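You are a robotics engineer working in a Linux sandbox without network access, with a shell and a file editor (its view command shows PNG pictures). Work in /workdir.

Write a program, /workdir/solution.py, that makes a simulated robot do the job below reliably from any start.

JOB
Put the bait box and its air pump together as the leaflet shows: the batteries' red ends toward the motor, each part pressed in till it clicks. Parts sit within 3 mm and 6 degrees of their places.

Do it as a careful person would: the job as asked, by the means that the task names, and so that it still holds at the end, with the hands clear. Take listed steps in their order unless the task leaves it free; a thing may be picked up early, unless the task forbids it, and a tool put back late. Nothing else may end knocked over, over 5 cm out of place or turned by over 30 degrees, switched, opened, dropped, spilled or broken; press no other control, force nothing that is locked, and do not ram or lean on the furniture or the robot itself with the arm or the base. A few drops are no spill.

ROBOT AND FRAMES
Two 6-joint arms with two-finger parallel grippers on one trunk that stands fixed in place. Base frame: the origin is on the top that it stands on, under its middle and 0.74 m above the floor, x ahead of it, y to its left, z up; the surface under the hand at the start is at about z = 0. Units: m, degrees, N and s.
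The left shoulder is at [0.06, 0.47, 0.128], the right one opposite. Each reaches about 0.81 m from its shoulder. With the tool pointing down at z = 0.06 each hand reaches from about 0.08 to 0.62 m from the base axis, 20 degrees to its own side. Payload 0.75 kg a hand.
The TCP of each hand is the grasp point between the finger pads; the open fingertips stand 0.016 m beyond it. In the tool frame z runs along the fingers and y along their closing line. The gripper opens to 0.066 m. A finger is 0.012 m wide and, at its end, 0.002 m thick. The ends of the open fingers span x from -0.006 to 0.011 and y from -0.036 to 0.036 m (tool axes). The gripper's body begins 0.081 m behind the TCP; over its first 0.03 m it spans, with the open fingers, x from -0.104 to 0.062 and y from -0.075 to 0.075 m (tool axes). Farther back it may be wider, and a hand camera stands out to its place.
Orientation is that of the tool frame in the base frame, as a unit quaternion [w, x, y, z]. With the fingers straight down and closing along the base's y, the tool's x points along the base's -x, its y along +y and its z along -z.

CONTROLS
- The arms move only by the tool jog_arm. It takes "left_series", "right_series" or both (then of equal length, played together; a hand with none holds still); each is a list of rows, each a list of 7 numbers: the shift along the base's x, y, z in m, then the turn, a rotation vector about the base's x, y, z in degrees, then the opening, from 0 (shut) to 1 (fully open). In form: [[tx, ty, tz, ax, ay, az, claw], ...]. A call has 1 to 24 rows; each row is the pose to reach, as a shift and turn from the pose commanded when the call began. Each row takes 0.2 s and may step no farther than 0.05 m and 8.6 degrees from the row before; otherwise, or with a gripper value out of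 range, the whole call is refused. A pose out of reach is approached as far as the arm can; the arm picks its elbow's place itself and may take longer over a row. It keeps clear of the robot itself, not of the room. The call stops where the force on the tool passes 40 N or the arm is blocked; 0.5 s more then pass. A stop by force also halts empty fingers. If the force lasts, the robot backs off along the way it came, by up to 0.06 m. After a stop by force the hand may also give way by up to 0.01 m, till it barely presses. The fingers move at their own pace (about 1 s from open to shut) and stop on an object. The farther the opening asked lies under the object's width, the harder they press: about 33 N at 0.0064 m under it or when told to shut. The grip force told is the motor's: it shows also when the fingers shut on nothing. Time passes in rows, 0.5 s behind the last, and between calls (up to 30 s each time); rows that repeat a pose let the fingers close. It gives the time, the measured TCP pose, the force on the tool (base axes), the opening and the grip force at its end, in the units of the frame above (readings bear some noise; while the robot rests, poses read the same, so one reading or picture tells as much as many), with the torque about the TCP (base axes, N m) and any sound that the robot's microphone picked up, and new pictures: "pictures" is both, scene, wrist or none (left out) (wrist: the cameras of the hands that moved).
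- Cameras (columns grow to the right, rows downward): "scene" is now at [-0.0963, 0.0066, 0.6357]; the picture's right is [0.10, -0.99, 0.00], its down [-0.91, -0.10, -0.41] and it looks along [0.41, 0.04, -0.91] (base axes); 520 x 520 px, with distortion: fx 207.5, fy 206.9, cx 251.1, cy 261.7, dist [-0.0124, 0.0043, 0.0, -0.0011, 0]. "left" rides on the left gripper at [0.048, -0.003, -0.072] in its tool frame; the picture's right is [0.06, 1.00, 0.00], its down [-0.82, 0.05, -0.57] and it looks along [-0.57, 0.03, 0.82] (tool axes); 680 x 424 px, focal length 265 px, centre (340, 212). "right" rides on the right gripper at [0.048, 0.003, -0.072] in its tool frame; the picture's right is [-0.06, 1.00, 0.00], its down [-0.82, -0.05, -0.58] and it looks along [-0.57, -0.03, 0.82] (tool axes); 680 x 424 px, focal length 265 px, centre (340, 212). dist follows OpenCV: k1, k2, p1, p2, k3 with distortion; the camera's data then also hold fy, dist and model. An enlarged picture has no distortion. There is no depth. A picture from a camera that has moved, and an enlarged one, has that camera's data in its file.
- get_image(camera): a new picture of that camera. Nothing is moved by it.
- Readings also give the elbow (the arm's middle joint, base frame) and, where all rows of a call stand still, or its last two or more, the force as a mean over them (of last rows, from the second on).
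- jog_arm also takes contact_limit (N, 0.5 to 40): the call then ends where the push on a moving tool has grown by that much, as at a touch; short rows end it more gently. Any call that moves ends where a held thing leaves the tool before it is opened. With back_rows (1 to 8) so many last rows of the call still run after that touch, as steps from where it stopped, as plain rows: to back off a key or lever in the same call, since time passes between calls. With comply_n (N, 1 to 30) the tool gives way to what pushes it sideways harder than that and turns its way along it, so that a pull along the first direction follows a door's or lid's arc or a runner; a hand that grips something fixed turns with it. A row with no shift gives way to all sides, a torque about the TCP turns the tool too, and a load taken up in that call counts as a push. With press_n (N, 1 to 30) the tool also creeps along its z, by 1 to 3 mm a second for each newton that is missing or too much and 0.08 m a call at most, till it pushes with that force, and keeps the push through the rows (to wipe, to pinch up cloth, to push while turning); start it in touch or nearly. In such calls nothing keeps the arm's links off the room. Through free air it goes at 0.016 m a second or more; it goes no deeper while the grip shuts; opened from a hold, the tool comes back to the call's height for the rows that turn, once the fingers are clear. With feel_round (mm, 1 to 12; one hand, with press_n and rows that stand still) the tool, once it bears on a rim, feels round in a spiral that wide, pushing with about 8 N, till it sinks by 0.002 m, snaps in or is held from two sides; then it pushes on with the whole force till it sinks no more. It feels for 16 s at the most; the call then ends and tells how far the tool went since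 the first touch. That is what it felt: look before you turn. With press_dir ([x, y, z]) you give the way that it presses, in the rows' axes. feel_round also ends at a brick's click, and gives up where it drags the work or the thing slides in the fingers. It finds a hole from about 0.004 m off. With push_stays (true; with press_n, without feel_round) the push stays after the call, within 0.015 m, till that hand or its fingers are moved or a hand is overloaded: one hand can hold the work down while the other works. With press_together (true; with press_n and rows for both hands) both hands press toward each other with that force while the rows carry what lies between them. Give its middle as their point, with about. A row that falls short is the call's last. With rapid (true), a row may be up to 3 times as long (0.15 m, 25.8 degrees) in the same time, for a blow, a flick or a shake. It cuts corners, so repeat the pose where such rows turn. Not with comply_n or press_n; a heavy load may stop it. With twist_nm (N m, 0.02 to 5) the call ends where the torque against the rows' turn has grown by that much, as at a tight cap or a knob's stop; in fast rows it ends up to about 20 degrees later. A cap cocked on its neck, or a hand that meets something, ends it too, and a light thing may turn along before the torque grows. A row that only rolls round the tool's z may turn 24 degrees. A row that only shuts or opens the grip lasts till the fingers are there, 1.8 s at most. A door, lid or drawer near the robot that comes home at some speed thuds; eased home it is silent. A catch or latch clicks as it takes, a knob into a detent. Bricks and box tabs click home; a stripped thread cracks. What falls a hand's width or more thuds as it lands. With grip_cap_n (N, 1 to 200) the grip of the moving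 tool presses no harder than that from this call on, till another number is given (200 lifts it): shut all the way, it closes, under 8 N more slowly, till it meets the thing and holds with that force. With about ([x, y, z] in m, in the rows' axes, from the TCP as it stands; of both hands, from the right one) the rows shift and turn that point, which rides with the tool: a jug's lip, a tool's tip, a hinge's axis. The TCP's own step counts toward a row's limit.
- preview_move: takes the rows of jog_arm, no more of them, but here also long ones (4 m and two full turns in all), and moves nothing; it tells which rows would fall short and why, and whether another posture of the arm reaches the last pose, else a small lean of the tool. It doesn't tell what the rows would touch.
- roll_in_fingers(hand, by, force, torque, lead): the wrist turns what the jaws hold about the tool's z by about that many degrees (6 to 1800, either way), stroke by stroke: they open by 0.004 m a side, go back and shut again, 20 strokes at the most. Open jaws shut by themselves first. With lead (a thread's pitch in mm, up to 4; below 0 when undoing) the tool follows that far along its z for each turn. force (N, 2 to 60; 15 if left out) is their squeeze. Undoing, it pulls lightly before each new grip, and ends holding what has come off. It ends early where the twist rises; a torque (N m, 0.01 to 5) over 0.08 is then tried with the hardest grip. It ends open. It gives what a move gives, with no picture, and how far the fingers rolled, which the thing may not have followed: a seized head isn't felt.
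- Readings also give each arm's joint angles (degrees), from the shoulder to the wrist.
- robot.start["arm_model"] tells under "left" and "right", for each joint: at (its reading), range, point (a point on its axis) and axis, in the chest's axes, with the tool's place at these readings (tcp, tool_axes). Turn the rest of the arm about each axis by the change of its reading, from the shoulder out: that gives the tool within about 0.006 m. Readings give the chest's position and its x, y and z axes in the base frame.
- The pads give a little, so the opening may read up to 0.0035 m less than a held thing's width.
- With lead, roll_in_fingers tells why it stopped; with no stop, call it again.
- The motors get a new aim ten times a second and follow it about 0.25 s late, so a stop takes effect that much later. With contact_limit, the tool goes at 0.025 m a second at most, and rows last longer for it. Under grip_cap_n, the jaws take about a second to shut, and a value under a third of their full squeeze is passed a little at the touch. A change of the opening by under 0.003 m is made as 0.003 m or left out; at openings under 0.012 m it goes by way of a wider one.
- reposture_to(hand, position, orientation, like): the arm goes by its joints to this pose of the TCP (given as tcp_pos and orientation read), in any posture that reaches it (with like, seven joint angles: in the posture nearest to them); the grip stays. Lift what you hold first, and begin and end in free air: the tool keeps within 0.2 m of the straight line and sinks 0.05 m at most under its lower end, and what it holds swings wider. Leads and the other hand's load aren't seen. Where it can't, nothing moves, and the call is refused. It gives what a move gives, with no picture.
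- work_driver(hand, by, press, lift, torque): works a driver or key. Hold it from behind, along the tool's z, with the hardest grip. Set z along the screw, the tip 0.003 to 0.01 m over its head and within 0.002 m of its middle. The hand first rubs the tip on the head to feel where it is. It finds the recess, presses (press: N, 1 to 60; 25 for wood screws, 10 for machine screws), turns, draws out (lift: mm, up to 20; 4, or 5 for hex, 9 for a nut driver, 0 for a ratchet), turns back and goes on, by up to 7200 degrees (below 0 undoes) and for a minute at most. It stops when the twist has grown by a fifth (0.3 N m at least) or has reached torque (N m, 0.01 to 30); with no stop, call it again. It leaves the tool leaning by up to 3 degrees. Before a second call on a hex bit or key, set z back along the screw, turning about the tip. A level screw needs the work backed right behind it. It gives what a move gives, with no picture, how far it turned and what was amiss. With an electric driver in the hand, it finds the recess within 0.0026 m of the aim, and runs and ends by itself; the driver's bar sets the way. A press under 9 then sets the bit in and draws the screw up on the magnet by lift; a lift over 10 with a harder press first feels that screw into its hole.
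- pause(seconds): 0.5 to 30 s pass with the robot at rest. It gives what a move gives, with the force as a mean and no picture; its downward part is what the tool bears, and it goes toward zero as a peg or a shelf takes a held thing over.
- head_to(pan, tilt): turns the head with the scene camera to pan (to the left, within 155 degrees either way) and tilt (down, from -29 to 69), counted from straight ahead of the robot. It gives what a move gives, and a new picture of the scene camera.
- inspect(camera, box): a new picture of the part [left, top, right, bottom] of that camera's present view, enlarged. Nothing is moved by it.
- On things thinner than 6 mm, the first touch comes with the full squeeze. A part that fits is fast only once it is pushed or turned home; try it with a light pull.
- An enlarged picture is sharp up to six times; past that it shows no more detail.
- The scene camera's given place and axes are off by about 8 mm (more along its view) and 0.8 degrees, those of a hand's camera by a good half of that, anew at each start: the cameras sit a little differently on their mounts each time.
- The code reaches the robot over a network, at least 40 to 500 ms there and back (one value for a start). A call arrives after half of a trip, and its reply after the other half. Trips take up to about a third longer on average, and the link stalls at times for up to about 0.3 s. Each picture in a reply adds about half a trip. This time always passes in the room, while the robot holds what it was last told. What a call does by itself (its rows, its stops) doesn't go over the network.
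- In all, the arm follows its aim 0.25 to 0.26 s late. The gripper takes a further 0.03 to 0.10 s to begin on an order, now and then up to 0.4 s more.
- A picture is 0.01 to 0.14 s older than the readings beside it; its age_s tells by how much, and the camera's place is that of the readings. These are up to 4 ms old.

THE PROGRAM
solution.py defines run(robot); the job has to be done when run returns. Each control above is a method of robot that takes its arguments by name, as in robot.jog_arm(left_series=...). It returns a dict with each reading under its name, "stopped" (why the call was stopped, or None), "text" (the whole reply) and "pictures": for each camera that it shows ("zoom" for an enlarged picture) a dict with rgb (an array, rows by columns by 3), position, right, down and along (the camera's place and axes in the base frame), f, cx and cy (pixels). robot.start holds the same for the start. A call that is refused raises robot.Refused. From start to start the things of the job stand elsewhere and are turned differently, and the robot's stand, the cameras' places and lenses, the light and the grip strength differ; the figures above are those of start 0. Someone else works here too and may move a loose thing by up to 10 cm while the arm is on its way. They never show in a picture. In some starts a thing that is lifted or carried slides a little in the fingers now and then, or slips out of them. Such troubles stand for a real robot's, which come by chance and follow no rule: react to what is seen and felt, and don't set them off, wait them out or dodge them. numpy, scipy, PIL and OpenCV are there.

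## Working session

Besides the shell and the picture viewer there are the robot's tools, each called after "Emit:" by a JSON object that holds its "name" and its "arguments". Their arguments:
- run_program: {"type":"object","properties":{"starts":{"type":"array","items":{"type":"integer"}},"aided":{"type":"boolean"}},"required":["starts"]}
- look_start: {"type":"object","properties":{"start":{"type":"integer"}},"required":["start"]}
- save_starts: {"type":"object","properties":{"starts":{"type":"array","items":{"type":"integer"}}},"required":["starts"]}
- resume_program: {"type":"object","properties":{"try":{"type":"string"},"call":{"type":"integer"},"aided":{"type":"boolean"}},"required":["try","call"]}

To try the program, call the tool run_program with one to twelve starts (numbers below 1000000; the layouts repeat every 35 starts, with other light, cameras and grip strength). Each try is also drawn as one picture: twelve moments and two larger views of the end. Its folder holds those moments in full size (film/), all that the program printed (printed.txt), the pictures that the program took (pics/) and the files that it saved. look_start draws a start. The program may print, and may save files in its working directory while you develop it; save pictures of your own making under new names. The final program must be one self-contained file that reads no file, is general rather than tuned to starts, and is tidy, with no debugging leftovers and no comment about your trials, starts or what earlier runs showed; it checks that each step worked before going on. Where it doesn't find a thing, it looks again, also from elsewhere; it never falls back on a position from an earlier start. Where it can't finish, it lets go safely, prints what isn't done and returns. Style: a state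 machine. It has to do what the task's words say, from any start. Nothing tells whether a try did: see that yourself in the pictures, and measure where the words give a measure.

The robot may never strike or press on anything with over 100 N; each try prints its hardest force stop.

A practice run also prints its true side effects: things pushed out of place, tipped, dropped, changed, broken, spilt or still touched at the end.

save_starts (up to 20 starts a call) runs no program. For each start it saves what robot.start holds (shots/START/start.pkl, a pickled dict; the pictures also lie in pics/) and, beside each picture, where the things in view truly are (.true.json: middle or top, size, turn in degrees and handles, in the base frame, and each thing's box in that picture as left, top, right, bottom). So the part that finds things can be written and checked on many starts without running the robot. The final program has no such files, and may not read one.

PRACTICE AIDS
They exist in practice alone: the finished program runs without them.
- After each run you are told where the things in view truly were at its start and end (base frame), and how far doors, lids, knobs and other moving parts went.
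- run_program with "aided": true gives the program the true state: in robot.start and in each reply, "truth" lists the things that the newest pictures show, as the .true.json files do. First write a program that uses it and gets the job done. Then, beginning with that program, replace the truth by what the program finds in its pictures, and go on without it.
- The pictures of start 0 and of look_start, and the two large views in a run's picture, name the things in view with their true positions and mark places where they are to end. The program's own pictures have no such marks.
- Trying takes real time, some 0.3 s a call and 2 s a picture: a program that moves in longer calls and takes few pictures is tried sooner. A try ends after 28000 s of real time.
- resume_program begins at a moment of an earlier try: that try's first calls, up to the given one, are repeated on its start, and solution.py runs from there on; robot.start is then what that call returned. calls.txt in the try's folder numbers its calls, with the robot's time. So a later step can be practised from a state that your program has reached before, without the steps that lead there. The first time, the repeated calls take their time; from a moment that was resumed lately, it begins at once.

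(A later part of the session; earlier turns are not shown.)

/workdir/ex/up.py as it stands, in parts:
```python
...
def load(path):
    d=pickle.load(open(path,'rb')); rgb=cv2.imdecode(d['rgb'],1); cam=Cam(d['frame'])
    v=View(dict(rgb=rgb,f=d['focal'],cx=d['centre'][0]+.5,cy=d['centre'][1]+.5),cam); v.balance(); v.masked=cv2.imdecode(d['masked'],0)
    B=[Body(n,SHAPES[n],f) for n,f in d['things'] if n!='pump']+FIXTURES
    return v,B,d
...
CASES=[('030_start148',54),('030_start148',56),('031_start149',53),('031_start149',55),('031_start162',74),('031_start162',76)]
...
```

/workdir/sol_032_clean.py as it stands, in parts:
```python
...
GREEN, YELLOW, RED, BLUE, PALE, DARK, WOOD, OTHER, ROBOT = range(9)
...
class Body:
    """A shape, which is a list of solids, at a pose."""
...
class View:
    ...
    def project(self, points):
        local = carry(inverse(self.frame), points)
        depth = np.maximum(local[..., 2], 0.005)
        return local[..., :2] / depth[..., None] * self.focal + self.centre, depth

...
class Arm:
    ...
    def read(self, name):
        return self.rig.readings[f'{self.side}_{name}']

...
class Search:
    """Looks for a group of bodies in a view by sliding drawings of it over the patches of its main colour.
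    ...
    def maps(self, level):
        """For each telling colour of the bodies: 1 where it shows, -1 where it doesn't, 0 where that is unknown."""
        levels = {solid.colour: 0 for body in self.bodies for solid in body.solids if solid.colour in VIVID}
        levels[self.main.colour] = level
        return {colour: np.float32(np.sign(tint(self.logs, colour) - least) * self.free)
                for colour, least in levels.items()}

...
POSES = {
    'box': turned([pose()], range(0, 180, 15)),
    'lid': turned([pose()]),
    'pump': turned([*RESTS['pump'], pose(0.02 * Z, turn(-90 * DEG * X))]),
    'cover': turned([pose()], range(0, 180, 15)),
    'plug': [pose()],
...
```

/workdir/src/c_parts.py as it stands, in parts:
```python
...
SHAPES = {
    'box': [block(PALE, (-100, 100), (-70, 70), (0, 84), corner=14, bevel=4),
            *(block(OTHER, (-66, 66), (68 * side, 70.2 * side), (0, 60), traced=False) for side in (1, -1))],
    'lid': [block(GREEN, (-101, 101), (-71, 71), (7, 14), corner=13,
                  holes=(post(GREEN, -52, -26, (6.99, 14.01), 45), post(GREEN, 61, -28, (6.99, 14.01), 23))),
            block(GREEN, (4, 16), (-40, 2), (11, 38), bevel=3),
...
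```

```bash
cd /workdir && cat src/j_job.py
```

```text
# ---------------------------------------------------------------- the job as a state machine

State = Enum('State', 'SURVEY CHOOSE SEARCH TAKE CARRY SET_DOWN INSERT PUSH CHECK PRESS RECOVER FINISH DONE')

# The narrow passages on a part's way in: the height over its seat to aim from, and the height to feed it down to.
PASSAGES = {'lid': [(11, 2)], 'pump': [(8, 1)], 'battery': [(24, 14)], 'cover': [(38, 28), (24, 14)],
            'pipe': [(75, 58), (16, 5)], 'plug': [(12, 3)]}
THROUGH = 2.5 * MM
# How far over its seat a part may stand, and how far it may lean, when only the click is wanting.
PROUD = {'lid': (4, 5), 'pump': (3, 5), 'battery': (9, 5), 'cover': (4, 5), 'pipe': (6, 9), 'plug': (4, 5)}
# Along x and y and about z: how far a seat may be from where it is seen, and the play that a part has in it.
BIAS, WINDOW = np.array([1.2 * MM, 1.2 * MM, 0.6 * DEG]), np.array([1 * MM, 1 * MM, 1 * DEG])
GENTLE, FIRM = 6, 34
CATCHES_PER_HOLD, PRESSES_PER_HOLD = 7, 2
# How often a state may be tried for one part before the job is given up.
PATIENCE = {State.SEARCH: 8, State.CHOOSE: 30, State.TAKE: 16, State.INSERT: 50, State.PRESS: 8}


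def misfit(part, frame):
    """How a part stands to a frame, in that frame's axes: the shift of its pivot, and its turn."""
    relative = inverse(frame) @ part.frame
    rotation = turn_vector(relative[:3, :3]) * {'battery': 1 - X, 'plug': 1 - Z}.get(part.name, 1)
    return carry(relative, part.pivot) - part.pivot, rotation


def best_dodge(catches):
    """The offset from the seat as seen that is likeliest to let a part in, given the offsets at which it has caught."""
    biases = np.random.default_rng(len(catches)).normal(size=(1000, 3)) * BIAS

    def chances(offsets):
        return np.exp(-0.5 * norm((np.array(offsets)[:, None] - biases) / WINDOW) ** 2)

    return biases[(chances(biases) @ (1 - 0.9 * chances(catches)).prod(0)).argmax()]


class Job:
    """Each state is a method that does one piece of the work, checks it and names the next state."""

    def __init__(self, robot):
        self.cell = Cell(robot)
        self.rig = self.cell.rig
        self.visits, self.trouble = Counter(), None
        self.part = self.arm = self.hold = self.goal = self.lid_seat = None
        self.box_moves, self.presses, self.mishaps, self.clicks, self.catches = 0, 0, 0, 0, []

    def run(self):
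        state = State.SURVEY
        while state is not State.DONE and self.mishaps < 12:
            self.visits[state] += 1
            if state in PATIENCE and any(self.visits[tried] > limit for tried, limit in PATIENCE.items()):
                state = State.FINISH
            try:
                state = getattr(self, state.name.lower())()
            except (Trouble, ValueError, cv2.error) as trouble:
                self.trouble, self.mishaps, state = trouble, self.mishaps + 1, State.RECOVER
        left = ', '.join(part.name for name in SEATS for part in self.cell.named(name) if not part.seated)
        print(f'Not clicked in: {left}. Last trouble: {self.trouble}.' if left else 'All parts are clicked in.')

    # ------------------------------------------------------------ what the states share

    @property
    def parent(self):
        return self.cell.seat_of(self.part)

    @property
    def target(self):
        """Where the part in work is to go: its seat as that now stands, or a place on the table."""
        return self.goal if self.part.seat is None else self.parent.frame @ self.part.seat

    @property
    def height(self):
        return misfit(self.part, self.target)[0][2]

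    def effort_as_held(self, frames, bodies=()):
        """The cost of bringing the part to just over each of these poses, in the hold that it really has."""
        hold = replace(self.hold, frame=inverse(self.part.place))
        return effort([self.arm], [hold], pose(GRAZE * Z) @ np.array(frames), bodies).ravel()

    def over_target(self, rise):
        """The tool's pose that holds the part so high over its target, and aside of where it has caught."""
        x, y, yaw = best_dodge(self.catches) if self.catches else (0, 0, 0)
        aside = pose(self.part.pivot + (x, y, 0), turn(yaw * Z)) @ pose(-self.part.pivot)
        return shifted(self.target @ aside, rise * Z) @ inverse(self.part.place)

    @property
    def clicked(self):
        return self.rig.clicks > self.clicks

    @property
    def onward(self):
        """The state that takes the work up again after a break in it."""
        if self.arm and self.arm.load:
            return State.CARRY
        unjudged = self.part and self.part.parent and self.part.root.found and not self.part.seated
        return State.CHECK if unjudged else State.CHOOSE

    def gripping(self, margin):
        return abs(self.arm.read('grip_width') - self.hold.width) < min(margin, 0.7 * self.hold.width)

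    def watch(self):
        """Measure the held part and what is to take it; tells if that is where it was thought to be.

        Where the hand hides the part from both cameras, the width of the grip has to vouch for it.
        """
        cell = self.cell
        for _ in range(2):
            verdicts = cell.look(self.arm, self.part, cell.box)
            if not verdicts[self.part] and (self.part.doubted or not self.gripping(3 * MM)):
                raise Trouble(f'the {self.part.name} is not seen in the hand')
            seen = verdicts[self.parent], verdicts[cell.marker(cell.box)]
            if True in seen or False not in seen:
                return True
            cell.box.loosen(16 * JOSTLED)
        return False

    def feed(self, rise, force, beyond):
        clicked = self.arm.sink(self.over_target(rise), force, beyond)
        self.cell.box.loosen(JOSTLED)
        self.part.loosen(SLIDING)
        if clicked:
            self.part.put(self.arm.tool, self.target, LET_GO)
        else:
            self.watch()
        return clicked

    def in_mouth(self):
        (shift, rotation), (height, lean) = misfit(self.part, self.target), PROUD[self.part.name]
        return norm(shift[:2]) < 3 * MM and shift[2] < height * MM and norm(rotation) < lean * DEG

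    def note_catch(self):
        """Keep in mind where the part has caught on an edge; after many catches, give up this hold."""
        shift, rotation = misfit(self.part, self.target)
        self.catches.append((*shift[:2], rotation[2]))
        self.trouble = f'the {self.part.name} caught on an edge'
        if len(self.catches) >= CATCHES_PER_HOLD:
            self.arm.shunned.append((self.target @ self.hold.frame, 3))
            raise Trouble(self.trouble)

    def draw_back(self, above=None):
        """Raise the part till all of it is over a passage, by default the last one."""
        above = above or PASSAGES[self.part.name][-1][0] * MM
        rise = max(above - self.height, 0) + 0.004 + 0.06 * norm(misfit(self.part, self.target)[1][:2])
        self.arm.move(shifted(self.arm.tool.frame, rise * Z), pace=0.005)
        self.part.loosen(SLIDING)

    def let_go(self, parent):
        arm, part = self.arm, self.part
        part.put(parent, part.frame, LET_GO)
        arm.load = None
        arm.grip(self.hold.width + 0.012)
        arm.withdraw()
        arm.grip(OPEN)

    def lift_clear(self):
        """Raise the load straight up till it is clear of everything."""
        arm, rises = self.arm, np.arange(0, 0.11, 0.01)
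        gaps = clearance(arm.load.body.shell() + rises[:, None, None] * Z, 0, self.cell.bodies(arm.load), ample=0.02)
        arm.move(shifted(arm.tool.frame, rises[gaps.argmax()] * Z), pace=0.008)

    def aim_at_table(self):
        """Make the nearest place where the hand can lay the part down its target."""
        part, bodies = self.part, self.cell.bodies(self.part)
        places, tolls = free_places(part.name, bodies, *RELAY_GRID)
        costs = self.effort_as_held(places) + tolls + 5 * norm(places[:, :3, 3] - part.frame[:3, 3])
        nearest = np.argsort(costs)[:40]
        costs = costs[nearest] + self.effort_as_held(places[nearest], bodies)
        if np.isinf(costs.min(initial=np.inf)):
            raise Trouble(f'there is no place to lay the {part.name} down')
        part.seat, self.goal, self.catches = None, places[nearest[costs.argmin()]], []

    def free_seats(self, part):
        """The seats that a part may go to; one that already lies in a seat keeps it."""
        if part.parent and part.seat is not None:
            return [part.seat]
        if part is self.cell.lid:
            return [self.lid_seat]
        taken = [other.seat[:3, 3] for other in self.cell.named(part.name) if other.seated]
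        return [seat for slot in SEATS[part.name][1] for seat in slot
                if all(norm(seat[:3, 3] - spot) > MM for spot in taken)]

    def begin(self, part, transfer, seat):
        self.part, self.arm, self.hold, self.goal = part, transfer.arm, transfer.hold, transfer.goal
        part.seat, self.catches, self.presses, self.mishaps = seat, [], 0, 0
        if not part.parent:
            self.clicks = self.rig.clicks
        return State.TAKE

    # ------------------------------------------------------------ the states

    def survey(self):
        """Find everything, and learn the errors of the arms and the cameras."""
        self.cell.make_way()
        self.rig.turn_head(0, 58)
        self.cell.locate_leaflet()
        self.cell.scan()
        for arm in self.rig.arms:
            self.cell.calibrate(arm)
        self.cell.locate_leaflet()
        return State.SEARCH if self.cell.missing() else State.CHOOSE

    def search(self):
        """Look for what is missing: from where the hand is, from above with the arms away, then from elsewhere."""
        cell = self.cell
        for arm in cell.abroad:
            cell.discover(self.rig.hand_view(arm))
        if cell.missing():
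            cell.make_way()
            cell.scan()
        for arm in self.rig.arms:
            if cell.missing() and not arm.load:
                cell.comb(arm)
        if cell.missing():
            self.trouble = f'the {cell.missing()[0].name} is not found'
        return self.onward

    def choose(self):
        """Pick the next part in the leaflet's order, and the arm, the hold and the goal for it."""
        cell, box, arms = self.cell, self.cell.box, self.rig.arms
        name = next((name for name in SEATS if not all(part.seated for part in cell.named(name))), None)
        if name is None:
            return State.FINISH
        for thing in cell.parts:
            marker = cell.marker(thing)
            in_doubt = thing.found and marker.doubted and not thing.parent
            if in_doubt and cell.study(cell.overhead(thing))[marker] is False:
                thing.found = False
                return State.SEARCH
        parts = [part for part in cell.named(name) if not part.seated and part.root.found]
        if not parts or not box.found:
            return State.SEARCH
        if name == 'lid':
            loose = [part.body for kind in SEATS for part in cell.named(kind) if part.found]
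            transfer, self.lid_seat = best_site(arms, box.frame, loose, cell.bodies(*cell.parts), self.box_moves < 2)
            if transfer.arm and not cell.lid.parent:
                self.box_moves += 1
                return self.begin(box, transfer, None)
        parts = [part for part in parts if part.parent] or parts
        free = self.free_seats(parts[0])
        goals = [cell.seat_of(parts[0]).frame @ seat for seat in free]
        options = {part: next_transfer(arms, name, part.frame, goals, cell.bodies(part)) for part in parts}
        part, transfer = min(options.items(), key=lambda option: option[1].cost)
        if not transfer.arm:
            self.trouble = f'no hand can bring the {name} to its place'
            return State.FINISH
        seat = next((seat for seat, goal in zip(free, goals) if goal is transfer.goal), None)
        return self.begin(part, transfer, seat)

    def take(self):
        """Close in on the part under the hand camera's eye, grip it and lift it."""
        cell, arm, part, hold = self.cell, self.arm, self.part, self.hold
        planned = part.frame

        def grasp(back=0.0):
            return part.frame @ hold.frame @ pose(-back * Z)

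        def still_there():
            if cell.look(arm, part)[part] is False:
                cell.lose(part)
            shift, rotation = misfit(part, planned)
            return part.root.found and norm(shift) < 0.02 and norm(rotation) < 15 * DEG

        cell.make_way(arm)
        cell.travel(arm, grasp(0.07), then=grasp())
        if not still_there():
            return State.CHOOSE
        arm.grip(hold.opening)
        arm.move(grasp(0.034))
        if not still_there():
            raise Trouble(f'the {part.name} has moved')
        arm.shunned.append((grasp(), 2))
        arm.settle(grasp(0.02), sideways=1.5 * MM, angle=1 * DEG)
        arm.settle(grasp(), sideways=1 * MM, upright=1.5 * MM, angle=1 * DEG)
        arm.grip(0)
        if not self.gripping(5 * MM):
            part.doubted = True
            raise Trouble(f'the fingers missed the {part.name}')
        if cell.stand.parent is part:
            cell.stand.put(None, cell.stand.frame, EXACT)
            cell.stand.found = True
        in_seat = part.parent and part.seat is not None
        part.put(arm.tool, part.frame, GRIPPED)
        arm.load = part
        if in_seat:
            self.draw_back()
            return State.INSERT
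        upward = part.frame[:3, 2] if part is cell.pipe and part.frame[2, 2] > 0.9 else Z
        arm.move(shifted(arm.tool.frame, hold.lift * upward), pace=0.01)
        part.loosen(SLIDING)
        cell.look(arm, part)
        return State.CARRY

    def carry(self):
        """Bring the part over its target; if the hold it really has won't do there, over a free place instead."""
        cell, arm, part = self.cell, self.arm, self.part
        if part.seat is not None and not cell.box.found:
            return State.SEARCH
        if (self.mishaps > 1 or len(self.catches) >= CATCHES_PER_HOLD
                or np.isinf(self.effort_as_held([self.target], cell.bodies(part))[0])):
            with suppress(Trouble):
                self.aim_at_table()
        cell.make_way(arm)
        cell.travel(arm, self.over_target(self.hold.lift + 0.015), then=self.over_target(0))
        if part.seat is None:
            return State.SET_DOWN
        cell.box.found = self.watch()
        return State.INSERT if cell.box.found else State.SEARCH

    def set_down(self):
        """Lower the part till the table bears it; by feel alone if it can't be seen in the hand."""
        cell, arm, part = self.cell, self.arm, self.part
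        seen = self.mishaps < 3 and cell.look(arm, part)[part]
        if seen:
            arm.settle(self.over_target(0.008), sideways=1.5 * MM, angle=1 * DEG)
        if self.mishaps < 7:
            arm.sink(self.over_target(0), GENTLE, beyond=(6 if seen else 25) * MM)
        self.let_go(None)
        part.put(None, nudged(self.goal, difference(part.frame, self.goal) * (1, 1, 0, 0, 0, 1)), LAID_DOWN)
        if not cell.look(arm, part)[part]:
            cell.lose(part)
        return State.CHOOSE

    def insert(self):
        """Feed the part gently through the next narrow passage."""
        arm, part = self.arm, self.part
        ahead = [passage for passage in np.array(PASSAGES[part.name]) * MM if self.height > passage[1] + THROUGH]
        if not ahead:
            return State.PUSH
        above, through = ahead[0]
        arm.settle(self.over_target(np.clip(self.height, above, above + 0.008)), sideways=1 * MM)
        if not self.watch():
            raise Trouble('the box is not where it was')
        arm.settle(self.over_target(above), sideways=0.5 * MM)
        if self.feed(through, GENTLE, 0):
            self.let_go(self.parent)
            return State.CHECK
        shift, rotation = misfit(part, self.target)
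        if shift[2] > through + THROUGH or norm(shift[:2]) > 4 * MM or norm(rotation[:2]) > 4.5 * DEG:
            self.note_catch()
            self.draw_back(above)
        return State.INSERT

    def push(self):
        """Push the part home in the grip; let go once it is in its seat's mouth.

        A pipe that is held by its tube would twist: it is left on the nozzle, to be taken anew by its bar.
        """
        if self.part is self.cell.pipe and norm(self.hold.frame[:2, 3] - self.part.pivot[:2]) > 0.03:
            self.feed(1.5 * MM, GENTLE, 0)
            self.presses = PRESSES_PER_HOLD
        else:
            self.feed(0, FIRM, 6 * MM)
        if not self.in_mouth():
            self.note_catch()
            self.draw_back()
            return State.INSERT
        self.let_go(self.parent)
        return State.CHECK

    def check(self):
        """Judge the part that was let go: it has to have clicked, and to be seen in its place.

        A part that has clicked is fast: it may be pressed, but taking it again would lift the box.
        """
        cell, part = self.cell, self.part
        if self.clicked:
            part.put(self.parent, self.target, CLICKED)
        verdicts = cell.look(self.arm, part, cell.box)
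        if not verdicts[part]:
            cell.make_way()
            verdicts = cell.look(self.arm, part, cell.box)
        if verdicts[part] is False:
            cell.lose(cell.box if verdicts[cell.marker(cell.box)] is False else part)
            return State.SEARCH
        shift, rotation = misfit(part, self.target)
        if not (self.clicked and norm(shift) < 3 * MM and norm(rotation) < 6 * DEG):
            self.trouble = f'the {part.name} did not go home'
            if self.presses < PRESSES_PER_HOLD and (self.clicked or self.in_mouth()):
                return State.PRESS
            if not self.clicked:
                return State.CHOOSE
            print(f'The {part.name} has clicked in, but seems to sit askew.')
        part.seated, self.visits = True, Counter()
        return State.CHOOSE

    def press(self):
        """Push the part home with the fingertips, which bear more than a grip does."""
        cell, part, arms, choices = self.cell, self.part, self.rig.arms, PRESSES[self.part.name]
        self.presses += 1
        costs = effort(arms, choices, [self.target], cell.bodies(part))
        push = cheapest(arms, choices, costs + [[[arm is not self.arm]] for arm in arms], [self.target])
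        if not push.arm:
            return State.CHECK
        arm = self.arm = push.arm

        def spot(rise):
            return shifted(self.target @ push.hold.frame, (self.height + rise) * Z)

        cell.make_way(arm)
        cell.travel(arm, spot(0.05), then=spot(0))
        if cell.look(arm, part)[part] is False:
            return State.CHECK
        arm.grip(push.hold.opening)
        arm.settle(spot(0.02), sideways=1.5 * MM)
        arm.settle(spot(0.006), sideways=1 * MM)
        arm.sink(spot(0), FIRM, beyond=0.01)
        arm.move(spot(0.06))
        arm.grip(OPEN)
        cell.box.loosen(JOSTLED)
        part.loosen(LET_GO)
        return State.CHECK

    def recover(self):
        """Get the hand clear after a mishap, and find out what it still holds."""
        arm = self.arm
        if arm is None:
            return State.SURVEY
        if arm.load and not self.gripping(8 * MM):
            self.cell.lose(arm.load)
            arm.load = None
        if arm.load and self.clicked:
            self.let_go(self.parent)
            return State.CHECK
        if arm.load and self.mishaps > 4:
            self.part.seat, self.goal, self.catches = None, shifted(self.part.frame, -self.part.frame[2, 3] * Z), []
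            return State.SET_DOWN
        if arm.load:
            self.lift_clear()
            return State.CARRY
        if arm.read('gripper_force') > 5:
            arm.grip(arm.read('grip_width') + 0.012)
        if arm.tool.frame[2, 3] < 0.2:
            arm.withdraw()
        arm.grip(OPEN)
        return State.SEARCH if self.cell.missing() else self.onward

    def finish(self):
        """Lay down whatever is still held, and take the hands away."""
        if self.arm and self.arm.load:
            self.aim_at_table()
            return State.CARRY
        self.cell.make_way()
        return State.DONE


def run(robot):
    Job(robot).run()
```

```bash
cd /workdir && cat src/d_vision.py src/b_shape.py
```

```text
# ---------------------------------------------------------------- pictures

TABLE_COLOUR = np.array([5.22, 5.01, 4.71])
SWELLING = 0.4  # pixels
WORK_AREA = np.array([[-0.06, -0.54], [0.75, 0.63]])


def soft(value):
    return 0.5 + 0.5 * np.tanh(value)


def tint(logs, colour):
    """How far log RGB values lean to a colour; about zero on the colour's border, one well inside it."""
    red, blue = logs[..., 0] - logs[..., 1], logs[..., 2] - logs[..., 1]
    light = logs.max(-1)
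    if colour == GREEN:
        return np.minimum((-red - 0.06) / 0.12, (0.04 - blue) / 0.08)
    if colour == YELLOW:
        return np.minimum((-blue - 1.3 * red - 0.27) / 0.2, (red + 0.12) / 0.08)
    if colour == RED:
        return (red + 0.8 * blue - 0.2) / 0.18
    if colour == BLUE:
        return np.minimum((blue - red - 0.25) / 0.25, (blue - 0.06) / 0.12)
    if colour == WOOD:
        return np.min([(red - blue - 0.28) / 0.12, (red - 0.02) / 0.08, -tint(logs, RED), -tint(logs, YELLOW)], 0)
    if colour == PALE:
        # Glare adds white to the wood, so what is left of a bright pixel's hue counts for more.
        warmth = np.maximum((red - blue) * np.exp(3 * np.maximum(logs.mean(-1) - TABLE_COLOUR.mean(), 0)), blue - red)
        return np.min([(0.35 - warmth) / 0.14, (red + 0.12) / 0.05, (light - 4.3) / 0.3], 0)
    return (5.3 - light) / 0.4 - np.maximum(light - logs.min(-1) - 0.2, 0) / 0.16 - np.maximum(-red - 0.1, 0) / 0.1


def camera_frame(picture):
    """The camera's pose as read, with x to the right, y down and z along the view."""
    axes = np.c_[picture['right'], picture['down'], picture['along']]
    return pose(picture['position'], Rotation.from_matrix(axes).as_matrix())


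class View:
    """A picture, and the link that stands for its pinhole camera."""

    def __init__(self, picture, camera):
        self.rgb, self.focal = picture['rgb'], picture['f']
        self.centre = np.array([picture['cx'], picture['cy']]) - 0.5
        self.camera, self.frame = camera, camera.frame
        self.logs = np.log(cv2.GaussianBlur(self.rgb.astype(np.float32), (0, 0), 0.6) + 10) - camera.colour_cast
        self.size = np.array(self.rgb.shape[1::-1])
        self.robot = []
        self.masked = np.zeros(self.rgb.shape[:2], np.uint8)

    @property
    def eye(self):
        return self.frame[:3, 3]

    def project(self, points):
        local = carry(inverse(self.frame), points)
        depth = np.maximum(local[..., 2], 0.005)
        return local[..., :2] / depth[..., None] * self.focal + self.centre, depth

    def rays(self, pixels):
        flat = (np.asarray(pixels, float) - self.centre) / self.focal
        return unit(np.concatenate([flat, np.ones_like(flat[..., :1])], -1)) @ self.frame[:3, :3].T

    def at_height(self, pixels, height):
        rays = self.rays(pixels)
        return self.eye + rays * ((height - self.eye[2]) / np.minimum(rays[..., 2:], -1e-3))

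    def grid(self, stride, first=(0, 0), last=None):
        """Pixels a stride apart, from a first cell of the grid to a last one."""
        last = self.size // stride if last is None else last
        return np.stack(np.meshgrid(*map(np.arange, first, last)), -1) * stride

    def over_table(self, pixels, height=0.0):
        spots = self.at_height(pixels, height)[..., :2]
        return self.shows(pixels) & ((spots > WORK_AREA[0]) & (spots < WORK_AREA[1])).all(-1)

    def balance(self):
        """Learn the camera's brightness and colour cast from the wood of the table."""
        pixels = self.grid(4)
        pixels = pixels[self.over_table(pixels) & (self.rays(pixels)[..., 2] < -0.6)]
        logs = self.logs[pixels[:, 1], pixels[:, 0]]
        wood = logs[logs[:, 0] - logs[:, 2] > 0.28]
        if len(wood) > 200:
            excess = (np.median(wood, 0) - TABLE_COLOUR).astype(np.float32)
            self.logs, self.camera.colour_cast = self.logs - excess, self.camera.colour_cast + excess

    def mask(self, points):
        """Leave out the part of the picture that the hull of these points covers."""
        hull = cv2.convexHull(np.clip(self.project(points)[0], -9000, 9000).astype(np.int32))
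        cv2.fillConvexPoly(self.masked, hull, 1)
        cv2.polylines(self.masked, [hull], True, 1, 7)

    def shows(self, pixels, margin=4):
        inside = ((pixels >= margin) & (pixels < self.size - margin)).all(-1)
        spots = np.clip(pixels, 0, self.size - 1).astype(int)
        return inside & (self.masked[spots[..., 1], spots[..., 0]] == 0)


@dataclass
class Edges:
    """The visible outline points of some bodies in one view."""
    view: View
    points: np.ndarray
    normals: np.ndarray
    inside: np.ndarray
    outside: np.ndarray
    length: float

    @property
    def extent(self):
        return len(self.points) * self.length

    def projected(self):
        """Pixels, outward directions in the picture, and pixels per metre."""
        pixels, depth = self.view.project(self.points)
        local = self.normals @ self.view.frame[:3, :3]
        return pixels, unit(local[:, :2]), self.view.focal / depth

    def slopes(self, pivot):
        """How each point moves along its outward direction, in pixels, when the bodies are nudged about the pivot."""
        pixels, outward, scale = self.projected()
        slant = (outward * (pixels - self.view.centre)).sum(1) / self.view.focal
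        gradient = (np.c_[outward, -slant] * scale[:, None]) @ self.view.frame[:3, :3].T
        return np.c_[gradient, np.cross(self.points - pivot, gradient)]

    def response(self, reach):
        """For each point and each offset within reach: how well an edge there fits the colours expected."""
        pixels, outward, _ = self.projected()
        offsets = np.arange(-reach - 3, reach + 4)
        spots = (pixels[:, None] + offsets[:, None] * outward[:, None]).astype(np.float32)
        along = (outward[:, None, ::-1] * (1, -1)).astype(np.float32)
        logs = np.mean([cv2.remap(self.view.logs, spots + k * along, None, cv2.INTER_LINEAR,
                                  borderMode=cv2.BORDER_REPLICATE) for k in (-1, 0, 1)], 0)
        values = np.exp(logs / 2)
        strength = norm(values[:, 4:-2] - values[:, 2:-4])
        inner, outer = (logs[:, :-6] + logs[:, 1:-5]) / 2, (logs[:, 6:] + logs[:, 5:-1]) / 2
        match = np.zeros_like(strength)
        for colour in np.unique(self.inside):
            rows = self.inside == colour
            own, beyond = tint(inner[rows], colour), tint(outer[rows], colour)
            match[rows] = soft(3 * own + 1) * soft(3 * (own - beyond) - 2) * soft(2 + (colour == DARK) * 2 - 2 * beyond)
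        for colour in set(self.outside) & set(VIVID):
            rows = self.outside == colour
            match[rows] *= 0.15 + 0.85 * soft(2 * tint(outer[rows], colour) + 1.5)
        return strength, match * np.tanh(strength / 0.8) * self.view.shows(spots[:, 3:-3])

    def candidates(self, reach):
        """Offsets and scores of the three best edges near each point."""
        strength, score = self.response(reach)
        before, middle, after = strength[:, :-2], strength[:, 1:-1], strength[:, 2:]
        peaks = np.where((middle >= before) & (middle > after), score[:, 1:-1], 0)
        best = np.argsort(-peaks, axis=1)[:, :3]
        before, middle, after, peaks = (np.take_along_axis(a, best, 1) for a in (before, middle, after, peaks))
        fine = 0.5 * (before - after) / np.minimum(before - 2 * middle + after, -1e-6)
        return best - reach + 1 + np.clip(fine, -0.5, 0.5), peaks


def visible_edges(view, bodies, others):
    """The outline of the bodies where it stands against another colour and nothing hides it."""
    depth = min(max(norm(body.frame[:3, 3] - view.eye), 0.1) for body in bodies)
    step = np.clip(5 * depth / view.focal, 1.2 * MM, 4 * MM)
    points, normals, inside = (np.concatenate(a) for a in zip(*[body.outline(view.eye, step) for body in bodies]))
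    pixels, depth = view.project(points)
    near = view.shows(pixels) & (depth > 0.02)
    points, normals, inside = points[near], normals[near], inside[near]
    one_pixel = normals * depth[near, None] / view.focal
    beside, within = points + 0.3 * MM * normals + 1.5 * one_pixel - view.eye, points - 3 * one_pixel - view.eye
    met, outside = cast([*bodies, *others, *view.robot], view.eye, unit(beside))
    keep = (met > norm(beside) - 2.5 * MM) & (outside != inside) & ~((outside == ROBOT) & (inside == DARK))
    met, _ = cast([*others, *view.robot], view.eye, unit(within))
    keep &= (met > norm(within) - 2.5 * MM) & ((inside != OTHER) | np.isin(outside, VIVID))
    keep &= np.isin(inside, VIVID) | (outside != NOTHING) | view.over_table(pixels[near])
    own = cast(bodies, view.eye, unit(points - normals * 0.5 * MM - view.eye))[1]
    keep &= (own == inside) | (own == NOTHING)
    plain = inside == OTHER
    normals[plain], inside[plain], outside[plain] = -normals[plain], outside[plain], OTHER
    return Edges(view, points[keep], normals[keep], inside[keep], outside[keep], step)


# ---------------------------------------------------------------- fitting shapes to pictures

@dataclass
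class Fit:
    """A fitted pose, with the share and the length of the visible outline that lie on edges there."""
    frame: np.ndarray
    evidence: np.ndarray
    share: float
    length: float


def coarse_step(outlines, pivot, covariance, random):
    """Search the prior's range at random for the nudge that lays the outlines on matching edges."""
    root = np.linalg.cholesky(covariance)
    tables = []
    for edges in outlines:
        slopes = edges.slopes(pivot)
        reach = int(np.clip(2.5 * np.percentile(norm(slopes @ root), 80), 6, 90))
        tables.append((slopes, reach, edges.response(reach)[1].astype(np.float32)))
    best = np.zeros((1, 6))
    for width in (1.0, 0.5, 0.25, 0.12, 0.06):
        trials = np.vstack([best, best[random.integers(len(best), size=700)] + width * random.normal(size=(700, 6))])
        total = -0.004 * (trials ** 2).sum(1) * sum(len(slopes) for slopes, _, _ in tables)
        for slopes, reach, score in tables:
            blur = max(1.0, width * reach / 8)
            widened = cv2.GaussianBlur(cv2.dilate(score, np.ones((1, 2 * int(blur / 2) + 1), np.uint8)),
                                       (2 * int(3 * blur) + 1, 1), blur)
            offsets = np.rint(trials @ (slopes @ root).T).astype(int)
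            found = widened[np.arange(len(slopes)), np.clip(offsets + reach, 0, 2 * reach)]
            total += (found * (np.abs(offsets) <= reach)).sum(1)
        best = trials[np.argsort(-total)[:12]]
    return root @ best[0]


def fit(bodies, frame, prior, views, others=(), search=True):
    """Move bodies that ride on a frame until their outlines lie on the pictures' edges.

    The prior is the information on the frame as given; the evidence returned is that of the pictures alone.
    Blur makes outlines look a little swollen or shrunk, which is fitted along as a seventh unknown.
    """
    start, result = frame, Fit(frame, np.zeros((6, 6)), 0.0, 0.0)
    mounts = [inverse(frame) @ body.frame for body in bodies]

    def outlines():
        moved = [body.at(frame @ mount) for body, mount in zip(bodies, mounts)]
        return [edges for edges in (visible_edges(view, moved, others) for view in views) if len(edges.points) > 3]

    random = np.random.default_rng(0)
    for narrowing in (1.0, 0.15) if search else ():
        if seen := outlines():
            frame = nudged(frame, coarse_step(seen, frame[:3, 3], np.linalg.inv(prior) * narrowing, random))
    for reach, widths in ((10, (5, 4, 3, 2)), (6, (3, 2, 1.5, 1)), (4, (1.5, 1, 1, 1))):
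        if not (seen := outlines()):
            return result
        slopes = np.pad(np.vstack([edges.slopes(frame[:3, 3]) for edges in seen]), ((0, 0), (0, 1)), constant_values=1)
        offsets, scores = (np.vstack(a) for a in zip(*[edges.candidates(reach) for edges in seen]))
        noise = np.concatenate([np.hypot(0.5, 0.2 * MM * edges.projected()[2]) for edges in seen])
        lengths = np.concatenate([np.full(len(edges.points), edges.length) for edges in seen])
        step, behind, known = np.zeros(7), np.r_[difference(frame, start), 0], block_diag(prior, SWELLING ** -2)
        for width in widths:
            misses = offsets - (slopes @ step)[:, None]
            likely = scores * np.exp(-0.5 * (misses / (1.3 * width * noise[:, None])) ** 2)
            likely /= likely.sum(1, keepdims=True) + 0.15
            weight = likely.sum(1) * lengths / 0.012 / noise ** 2
            evidence = slopes.T @ (slopes * weight[:, None])
            pull = slopes.T @ ((likely * misses).sum(1) * lengths / 0.012 / noise ** 2)
            step += np.linalg.solve(evidence + known, pull - known @ (behind + step))
        frame = nudged(frame, step[:6])
        evidence = evidence[:6, :6] - np.outer(evidence[6, :6], evidence[6, :6]) / (evidence[6, 6] + known[6, 6])
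        close = ((np.abs(offsets - (slopes @ step)[:, None]) < 2.2 * noise[:, None]) & (scores > 0.15)).any(1)
        result = Fit(frame, evidence, lengths[close].sum() / lengths.sum(), lengths[close].sum())
    return result

# ---------------------------------------------------------------- solids and their outlines

GREEN, YELLOW, RED, BLUE, PALE, DARK, WOOD, OTHER, ROBOT = range(9)
NOTHING = -1
VIVID = (GREEN, YELLOW, RED, BLUE)
ALONG_X = turn(90 * DEG * Y)


def past_corner(first, second):
    """Signed distance from a square corner, given the distances beyond its two faces."""
    return np.hypot(np.maximum(first, 0), np.maximum(second, 0)) + np.minimum(np.maximum(first, second), 0)


class Solid:
    """An upright prism on a rounded rectangle, which covers boxes and cylinders; given in mm."""

    def __init__(self, colour, centre, size, corner=0.0, bevel=0.0, axes=None, holes=(), traced=True):
        self.colour, self.holes, self.traced = colour, holes, traced
        self.frame = pose(np.array(centre, float) * MM, axes)
        self.half = np.array(size, float) * MM / 2
        self.bevel = bevel * MM
        self.corner = max(corner, bevel) * MM
        self.radius, self.corners = norm(self.half), self.shell(1)
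        self.planes = self.bounding_planes()

    def bounding_planes(self):
        angles = np.arange(0, 360, 15 if self.corner > 5 * MM else 45 if self.corner > MM else 90) * DEG
        ring = np.c_[np.cos(angles), np.sin(angles), 0 * angles]
        normals = np.vstack([ring, Z, -Z] + ([unit(ring + Z), unit(ring - Z)] if self.bevel > MM else []))
        core = self.half - [self.corner, self.corner, self.bevel]
        reach = np.abs(normals) @ core + norm(normals[:, :2]) * (self.corner - self.bevel) + self.bevel
        normals = normals @ self.frame[:3, :3].T
        return normals, reach + normals @ self.frame[:3, 3]

    def span(self, eye, rays):
        """The distances at which rays from the eye enter and leave the solid's hull."""
        normals, reach = self.planes
        rate = rays @ normals.T
        rate[np.abs(rate) < 1e-9] = 1e-9
        meet = (reach - normals @ eye) / rate
        return np.where(rate < 0, meet, -np.inf).max(1), np.where(rate > 0, meet, np.inf).min(1)

    def hit(self, eye, rays):
        """The distance along each ray to the solid's surface."""
        offset = self.frame[:3, 3] - eye
        near = offset @ offset - (rays @ offset) ** 2 < self.radius ** 2
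        result = np.full(len(rays), np.inf)
        if near.any():
            enter, leave = self.span(eye, rays[near])
            for hole in self.holes:
                first, last = hole.span(eye, rays[near])
                enter = np.where((first <= enter) & (enter < last), last, enter)
            result[near] = np.where((enter < leave) & (enter > 0), enter, np.inf)
        return result

    def distance(self, points):
        """Signed distance of points from the solid's hull."""
        x, y, z = (np.abs(carry(inverse(self.frame), points)) - self.half).T
        return past_corner(past_corner(x + self.corner, y + self.corner) - self.corner, z)

    def shell(self, step):
        """Points spread over the faces of the solid's bounding box."""
        ticks = [np.linspace(-half, half, int(np.ceil(2 * half / step)) + 1) for half in self.half]
        grid = np.array(list(itertools.product(*ticks)))
        return carry(self.frame, grid[(np.abs(grid) > self.half - 1e-6).any(1)])

    def profile(self, step):
        """Evenly spaced points round the rounded rectangle, with their outward normals."""
        core = self.half[:2] - self.corner
        points, normals = [], []
        for k, signs in enumerate([(1, 1), (-1, 1), (-1, -1), (1, -1)]):
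            centre, before = core * signs, core * (signs[1], -signs[0])
            count = int(round(norm(centre - before) / step))
            share = (np.arange(count)[:, None] + 0.5) / max(count, 1)
            facing = np.array([np.cos(k * np.pi / 2), np.sin(k * np.pi / 2)])
            points.append(before + share * (centre - before) + self.corner * facing)
            normals.append(np.tile(facing, (count, 1)))
            count = int(round(self.corner * np.pi / 2 / step))
            angles = (k + (np.arange(count) + 0.5) / max(count, 1)) * np.pi / 2
            normals.append(np.c_[np.cos(angles), np.sin(angles)])
            points.append(centre + self.corner * normals[-1])
        points, normals = np.vstack(points), np.vstack(normals)
        return np.c_[points, 0 * points[:, 0]], np.c_[normals, 0 * points[:, 0]]

    def outline(self, eye, step, hollow=False):
        """Points of the silhouette seen from the eye, with the normals that point off the material."""
        eye = carry(inverse(self.frame), eye)
        rim, side = self.profile(step)
        side = -side if hollow else side
        points, normals = [], []
        for cap in (Z, -Z):
            spine = rim - self.bevel * side + cap * (self.half[2] - self.bevel)
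            sight = eye - spine
            to_side, to_cap = (sight * side).sum(1), sight @ cap
            edge = to_side * to_cap < 0
            normals.append(unit(np.abs(to_cap[edge, None]) * side[edge] + np.abs(to_side[edge, None]) * cap))
            points.append(spine[edge] + self.bevel * normals[-1])
        count = 0 if hollow else int(round(2 * (self.half[2] - self.bevel) / step))
        heights = ((np.arange(count) + 0.5) / max(count, 1) * 2 - 1) * (self.half[2] - self.bevel)
        for signs, way in itertools.product(itertools.product((1, -1), repeat=2), (1, -1)):
            centre = (self.half[:2] - self.corner) * signs
            sight = eye[:2] - centre
            if count and norm(sight) > self.corner:
                angle = np.arctan2(sight[1], sight[0]) + way * np.arccos(self.corner / norm(sight))
                normal = np.array([np.cos(angle), np.sin(angle), 0])
                if (normal[:2] * signs >= 0).all():
                    points.append(np.r_[centre, 0] + self.corner * normal + heights[:, None] * Z)
                    normals.append(np.tile(normal, (count, 1)))
        return carry(self.frame, np.vstack(points)), np.vstack(normals) @ self.frame[:3, :3].T


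def block(colour, xs, ys, zs, **rest):
    spans = np.array([xs, ys, zs], float)
    return Solid(colour, spans.mean(1), np.abs(spans[:, 1] - spans[:, 0]), **rest)


def post(colour, x, y, zs, diameter, **rest):
    return Solid(colour, (x, y, np.mean(zs)), (diameter, diameter, zs[1] - zs[0]), diameter / 2, **rest)


def roller(colour, xs, diameter, **rest):
    return Solid(colour, (np.mean(xs), 0, 0), (diameter, diameter, xs[1] - xs[0]), diameter / 2, axes=ALONG_X, **rest)


@dataclass(eq=False)
class Body:
    """A shape, which is a list of solids, at a pose."""
    name: str
    solids: list
    frame: np.ndarray = field(default_factory=pose)

    def at(self, frame):
        return Body(self.name, self.solids, frame)

    def outline(self, eye, step):
        eye = carry(inverse(self.frame), eye)
        pieces = [(*piece.outline(eye, step, piece is not solid), solid.colour)
                  for solid in self.solids if solid.traced for piece in (solid, *solid.holes) if piece.traced]
        points, normals = (np.vstack([piece[k] for piece in pieces]) for k in (0, 1))
        colours = np.concatenate([np.full(len(piece[0]), piece[2]) for piece in pieces])
        return carry(self.frame, points), normals @ self.frame[:3, :3].T, colours

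    def distance(self, points):
        local = carry(inverse(self.frame), points)
        return np.min([solid.distance(local) for solid in self.solids], axis=0)

    def corners(self):
        return carry(self.frame, np.vstack([solid.corners for solid in self.solids]))

    def shell(self, step=0.014):
        return carry(self.frame, np.vstack([solid.shell(step) for solid in self.solids]))


def cast(bodies, eye, rays):
    """Distance and colour of what each ray from the eye meets first."""
    depth, colour = np.full(rays.shape[:-1], np.inf), np.full(rays.shape[:-1], NOTHING)
    for body in bodies:
        origin, local = carry(inverse(body.frame), eye), rays.reshape(-1, 3) @ body.frame[:3, :3]
        for solid in body.solids:
            hit = solid.hit(origin, local).reshape(depth.shape)
            colour[hit < depth] = solid.colour
            depth = np.minimum(depth, hit)
    return depth, colour
```

```bash
cd /workdir && cat ex/dev.py; cat ex/hook.py; python3 ex/up.py
```

```text
import pickle,json,time,glob,sys,os
os.chdir('/workdir')
for f in sorted(glob.glob('src/[a-z]_*.py')): exec(compile(open(f).read(),f,'exec'))
_d=open('ex/dims.py').read(); exec(_d[_d.index('def rest'):_d.index('P0.update')]); exec(open('ex/opt.py').read())
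np.set_printoptions(precision=2,suppress=True,linewidth=200)
U=np.r_[[MM]*3,[DEG]*3]
def toolof(st,h):
    q=st[h+'_orientation']; return pose(st[h+'_tcp_pos'],Rotation.from_quat([*q[1:],q[0]]).as_matrix())
def finger_mask(v,tool,w):
    m=np.zeros(v.rgb.shape[:2],np.uint8)
    for s in (1,-1):
        for h in Finger(s,w).hulls:
            cv2.fillConvexPoly(m,cv2.convexHull(np.clip(v.project(carry(tool,h))[0],-9e3,9e3).astype(np.int32)),1)
    return cv2.dilate(m,np.ones((7,7),np.uint8))>0

def information(a,b): return np.linalg.inv(spread(a,b))

def heading(f): return np.arctan2(f[1,0],f[0,0])


# ===== development hooks
import pickle, time, builtins, traceback
np.set_printoptions(precision=2, suppress=True, linewidth=220)
U = np.r_[[MM] * 3, [DEG] * 3]
NAMES = {'bait box': 'box', 'bait box lid': 'lid', 'air pump': 'pump', 'battery': 'battery', 'battery cover': 'cover', 'air pipe': 'pipe', 'hatch plug': 'plug'}
DEV = dict(n=0, calls=0, truth=None, notes=[])
def log(*a):
    with open('log.txt', 'a') as f: builtins.print(*a, file=f)
def print(*a):
    log(*a); builtins.print(*a)
def rest(name, t):
    c = np.array(t['centre']); R = turn(t['yaw'] * DEG * Z)
    if name == 'pump': R = R @ turn(90 * DEG * X); return pose(c - R @ [0, 0, 0.0275], R)
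    if name == 'battery': return pose(c, R)
    if name == 'pipe': R = R @ turn(-3 * DEG * X); return pose(c - R @ [0, 0.0325, 0.07], R)
    return pose(c * [1, 1, 0], R)
def overlay(view, bodies, others=()):
    im = view.rgb.copy()
    for b in bodies:
        e = visible_edges(view, [b], [o for o in [*bodies, *others] if o is not b])
        if len(e.points) == 0: continue
        pix, out, sc = e.projected(); off, s = e.candidates(5)
        ok = ((np.abs(off) < 2.2 * np.hypot(.5, .2 * MM * sc)[:, None]) & (s > .15)).any(1)
        for p, k in zip(pix, ok): cv2.circle(im, tuple(np.rint(p * 8).astype(int)), 8, (0, 255, 255) if k else (255, 0, 255), -1, cv2.LINE_AA, 3)
    return im
_fit = fit
def fit(bodies, frame, prior, *a, **k):
    r = _fit(bodies, frame, prior, *a, **k); d = difference(r.frame, frame)
    DEV['fit'] = '%.2f/%d d%.1f,%.1f x%d' % (r.share, r.length / MM, norm(d[:3]) / MM, norm(d[3:]) / DEG, d @ prior @ d); return r
_measure = Rig.measure
def measure(self, link, body, *a, **k):
    r = _measure(self, link, body, *a, **k)
    if k.get('again') is False: DEV['notes'].append('AGAIN')
    elif r is not None: DEV['notes'].append('%s%s %s' % ('' if r else 'NO-', body.name[:4], DEV['fit']))
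    return r
Rig.measure = measure
def dump(self, view):
    DEV['n'] += 1; view.frame = view.camera.frame
    cam = next((a.side for a in self.rig.arms if a.camera is view.camera), 'scene')
    log('  look %d %s:' % (DEV['n'], cam), '; '.join(DEV['notes'])); DEV['notes'] = []
    shown = [t for t in self.things if t.root.found]
    cv2.imwrite('o%03d.jpg' % DEV['n'], overlay(view, [t.body for t in shown], FIXTURES)[..., ::-1], [1, 88])
    pickle.dump(dict(rgb=cv2.imencode('.png', view.rgb)[1], focal=view.focal, centre=view.centre, frame=view.frame, masked=cv2.imencode('.png', view.masked)[1], cam=cam, things=[(t.name, t.frame) for t in shown],
                     tools={a.side: (a.tool.frame, a.read('grip_width')) for a in self.rig.arms}, robot=[(b.name, b.frame) for b in view.robot], truth=DEV['truth']), open('o%03d.pkl' % DEV['n'], 'wb'))
_study = Cell.study
def study(self, view, *a, **k):
    fits = _study(self, view, *a, **k); dump(self, view); return fits
Cell.study = study
_call = Rig.call
def call(self, control, **arguments):
    reply = _call(self, control, **arguments); DEV['calls'] += 1
    if reply.get('truth'): DEV['truth'] = reply['truth']
    extra = {k: v for k, v in reply.items() if k not in self.robot.start and k not in ('truth',) and 'allow a turn' not in k and 'mean force' not in k}
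    opts = {k: v for k, v in arguments.items() if not k.endswith('_series') and k not in ('camera', 'box')}
    if control == 'jog_arm' and (extra or reply['stopped'] or opts):
        side = 'left' if 'left_series' in arguments else 'right'
        log('  call %d t%.0f' % (DEV['calls'], reply['clock']), {k: np.round(v, 2).tolist() for k, v in opts.items()}, 'stopped:', reply['stopped'], extra, 'F', reply[side + '_force'], 'w', reply[side + '_grip_width'])
    return reply
Rig.call = call
_settle = Arm.settle
def settle(self, goal, *a, **k):
    n = DEV['calls']; e0 = difference(self.tool.frame, goal) / U; r = _settle(self, goal, *a, **k)
    log('  settle', DEV['calls'] - n, e0.round(1), '->', (difference(self.tool.frame, goal) / U).round(1)); return r
Arm.settle = settle
_drive = Arm.drive
def drive(self, postures, push=None):
    r = _drive(self, postures, push)
    if DEV.get('sink') is not None: log('    push', None if push is None else round(push, 1), (difference(self.tool.frame, DEV['sink']) / U).round(1), self.read('force'), self.read('grip_width'))
    return r
Arm.drive = drive
_sink = Arm.sink
def sink(self, goal, *a, **k):
    DEV['sink'] = goal
    try: return _sink(self, goal, *a, **k)
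    finally: DEV['sink'] = None
Arm.sink = sink
def show_truth():
    log('  TRUTH', '; '.join('%s %s y%d t%d' % (t['name'], np.round(np.array(t['centre']) / MM).astype(int), t['yaw'], t['tilt']) for t in DEV['truth'] or [] if t['name'] in NAMES))

def fmt(f): return '%s/%s' % (np.round(f[:3, 3] / MM).astype(int), np.round(turn_vector(f[:3, :3]) / DEG).astype(int))
_locate = Cell.locate
def locate(self, thing, view, *a, **k):
    t0 = time.time(); r = _locate(self, thing, view, *a, **k)
    log('  locate', thing.name, thing.found and fmt(thing.frame), '%.1fs' % (time.time() - t0)); 
    if thing.found or thing.name in DEV.setdefault('once', set()): dump(self, view)
    if thing.found: DEV.setdefault('once', set()).add(thing.name)
    return r
Cell.locate = locate
_refit = Cell.refit
def refit(self, part, view, *a):
    f = part.frame; r = _refit(self, part, view, *a); log('  refit', part.name, r, (difference(part.frame, f) / U).round(1)); dump(self, view); DEV['story'].append('refit' + '-+'[bool(r)]); return r
Cell.refit = refit
DEV['story'] = []
_watch = Job.watch
def watch(self, *a, **k):
    r = _watch(self, *a, **k); s, t = misfit(self.part, self.target)
    log('  misfit', (s / MM).round(1), (t / DEG).round(1), 'in hand', (difference(inverse(self.part.place), self.hold.frame) / U).round(1), 'w', self.arm.read('grip_width')); return r
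Job.watch = watch
_draw = Job.note_catch
def note_catch(self, *a):
    s, t = misfit(self.part, self.target); DEV['story'].append('catch%d' % round(s[2] / MM)); return _draw(self, *a)
Job.note_catch = note_catch
def wrap(name):
    method = getattr(Job, name)
    def wrapped(self):
        what = self.part.name if self.part else ''
        log('==', name.upper(), what, self.arm.side if self.arm else '', 'call', DEV['calls'], 't %.0f' % self.rig.readings['clock'], ('dodge %s' % (best_dodge(self.catches) / U[[0, 1, 5]])) if name == 'insert' and self.catches else '')
        if name == 'take':
            log('  hold', HOLDS[what].index(self.hold), 'from', fmt(self.part.frame), 'to', fmt(self.goal), 'seat' if self.part.seat is not None else 'table')
            DEV['story'].append('| %s(%s%d)' % (what, self.arm.side[0], HOLDS[what].index(self.hold)))
        elif name not in ('choose', 'carry', 'check', 'survey', 'insert', 'push'): DEV['story'].append(name)
        try: state = method(self)
        except Trouble as e:
            log('  TROUBLE', e); DEV['story'].append('!%s!' % str(e)[:70]); raise
        if name == 'check':
            s, t = misfit(self.part, self.target); log('  checked', self.part.seated, self.rig.clicks > self.clicks, (s / MM).round(1), (t / DEG).round(1))
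        if name in ('check', 'set_down', 'search', 'survey'): show_truth()
        return state
    setattr(Job, name, wrapped)
for _state in State:
    if _state is not State.DONE: wrap(_state.name.lower())
def run(robot):
    job = Job(robot)
    try: job.run()
    except Exception: print(traceback.format_exc()[-1500:])
    print(' '.join(k + ('' if n < 2 else 'x%d' % n) for k, n in ((k, len(list(g))) for k, g in itertools.groupby(DEV['story'])))[-900:], 'calls', DEV['calls'])
030_start148 54 stride 2 height 0.005 [([0.11, -0.169, 0.028], -173.0)]
   0.71 [  -7 -155   20]/[90  0  0] share 0.61 len 0.18 [ -10 -164   12]/[88  6  5]
   0.70 [  87 -229   20]/[-62 -80  80] share 0.57 len 0.18 [  83 -235   13]/[-65 -76  75]
   0.70 [  73 -237   20]/[-69 -69  69] share 0.56 len 0.18 [  83 -235   13]/[-65 -76  75]
   0.70 [  47 -240   20]/[62 80 80] share 0.54 len 0.16 [  40 -242   12]/[65 75 76]
030_start148 56 stride 2 height 0.005 [([0.11, -0.169, 0.028], -173.0)]
   0.73 [  15 -124   20]/[-76  58 -58] share 0.35 len 0.16 [  24 -124    6]/[-73  64 -62]
   0.71 [  -8 -154   20]/[90  0  0] share 0.75 len 0.16 [ -10 -164   14]/[88  6  5]
   0.69 [  -8 -198   20]/[-90   0   0] share 0.52 len 0.11 [  -4 -208   10]/[-91  -5   6]
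   0.65 [   1 -212   20]/[-89 -12  12] share 0.51 len 0.11 [  -2 -211    4]/[-90  -5   6]
031_start149 53 stride 2 height 0.005 [([0.116, -0.247, 0.028], 172.0)]
   0.58 [ 119 -242    0]/[  0   0 165] share 0.78 len 0.39 [ 121 -246   -2]/[  0   0 172]
   0.54 [ 126 -220   20]/[ -16 -119  119] share 0.61 len 0.30 [ 122 -222   21]/[  -8 -119  127]
   0.50 [  55 -217   20]/[   0 -127  127] share 0.52 len 0.19 [  56 -217    9]/[  -8 -119  127]
   0.48 [ 113 -262   20]/[ 16 119 119] share 0.45 len 0.16 [ 119 -267   19]/[  7 125 125]
031_start149 55 stride 2 height 0.005 [([0.116, -0.247, 0.028], 172.0)]
   0.71 [   8 -201   20]/[ 89 -12 -12] share 0.52 len 0.17 [   6 -210   12]/[89 -6 -7]
   0.67 [  -4 -242   20]/[-89  12 -12] share 0.36 len 0.11 [  -2 -251   17]/[-91   8  -6]
   0.66 [   1 -259   20]/[-90   0   0] share 0.40 len 0.12 [   0 -255    9]/[-91   7  -6]
   0.65 [   1 -216   20]/[90  0  0] share 0.51 len 0.17 [   6 -212    9]/[89 -5 -6]
031_start162 74 stride 2 height 0.005 [([0.136, -0.163, 0.028], 128.0)]
   0.60 [ 76 -54  20]/[ 85 -35 -35] share 0.29 len 0.15 [ 85 -54  14]/[ 86 -41 -40]
   0.59 [ 44 -86  20]/[-85  35 -35] share 0.33 len 0.19 [ 52 -83  10]/[-82  39 -40]
   0.59 [ 166 -102   20]/[  30 -110 -110] share 0.28 len 0.21 [167 -94  13]/[  38 -105 -106]
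   0.57 [ 125 -175   20]/[ 42 101 101] share 0.56 len 0.40 [ 129 -176    4]/[ 46  95 100]
031_start162 76 stride 2 height 0.005 [([0.136, -0.163, 0.028], 128.0)]
   0.70 [ 76 -55  20]/[ 85 -35 -35] share 0.45 len 0.16 [ 84 -55  15]/[ 86 -40 -39]
   0.69 [ 92 -50  20]/[ 81 -47 -47] share 0.48 len 0.17 [ 87 -55   8]/[ 85 -41 -40]
   0.64 [131 -54  20]/[ -42  101 -101] share 0.45 len 0.20 [137 -59  21]/[ -35  104 -104]
   0.63 [144 -70   0]/[   0    0 -135] share 0.35 len 0.20 [149 -73   8]/[   3    3 -141]
```

```bash
cd /workdir && cat > ex/up2.py <<'EOF'
exec(open('ex/up.py').read().split("if __name__")[0])
ims=[]
for r,n in CASES:
    v,B,d=load('runs/%s/o%03d.pkl'%(r,n)); body=Body('pump',SHAPES['pump'])
    S=Search(v,[body],POSES['pump'],B); m=S.maps(0)[YELLOW]
    t=[t for t in d['truth'] if t['name']=='air pump'][0]
    c=v.project(np.array(t['centre']))[0].astype(int)
    vis=np.stack([(m>0)*255,(m>0)*255,(m==0)*160],-1).astype(np.uint8); vis=cv2.resize(vis,None,fx=S.stride,fy=S.stride,interpolation=0)
    def crop(im):
        return cv2.resize(cv2.warpAffine(im,np.float32([[1,0,130-c[0]],[0,1,130-c[1]]]),(260,260)),(300,300))
    ims.append(np.vstack([crop(v.rgb),crop(vis)]))
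cv2.imwrite('v/a.png',np.hstack(ims)[...,::-1])
EOF
python3 ex/up2.py
```

```text
(no output)
```

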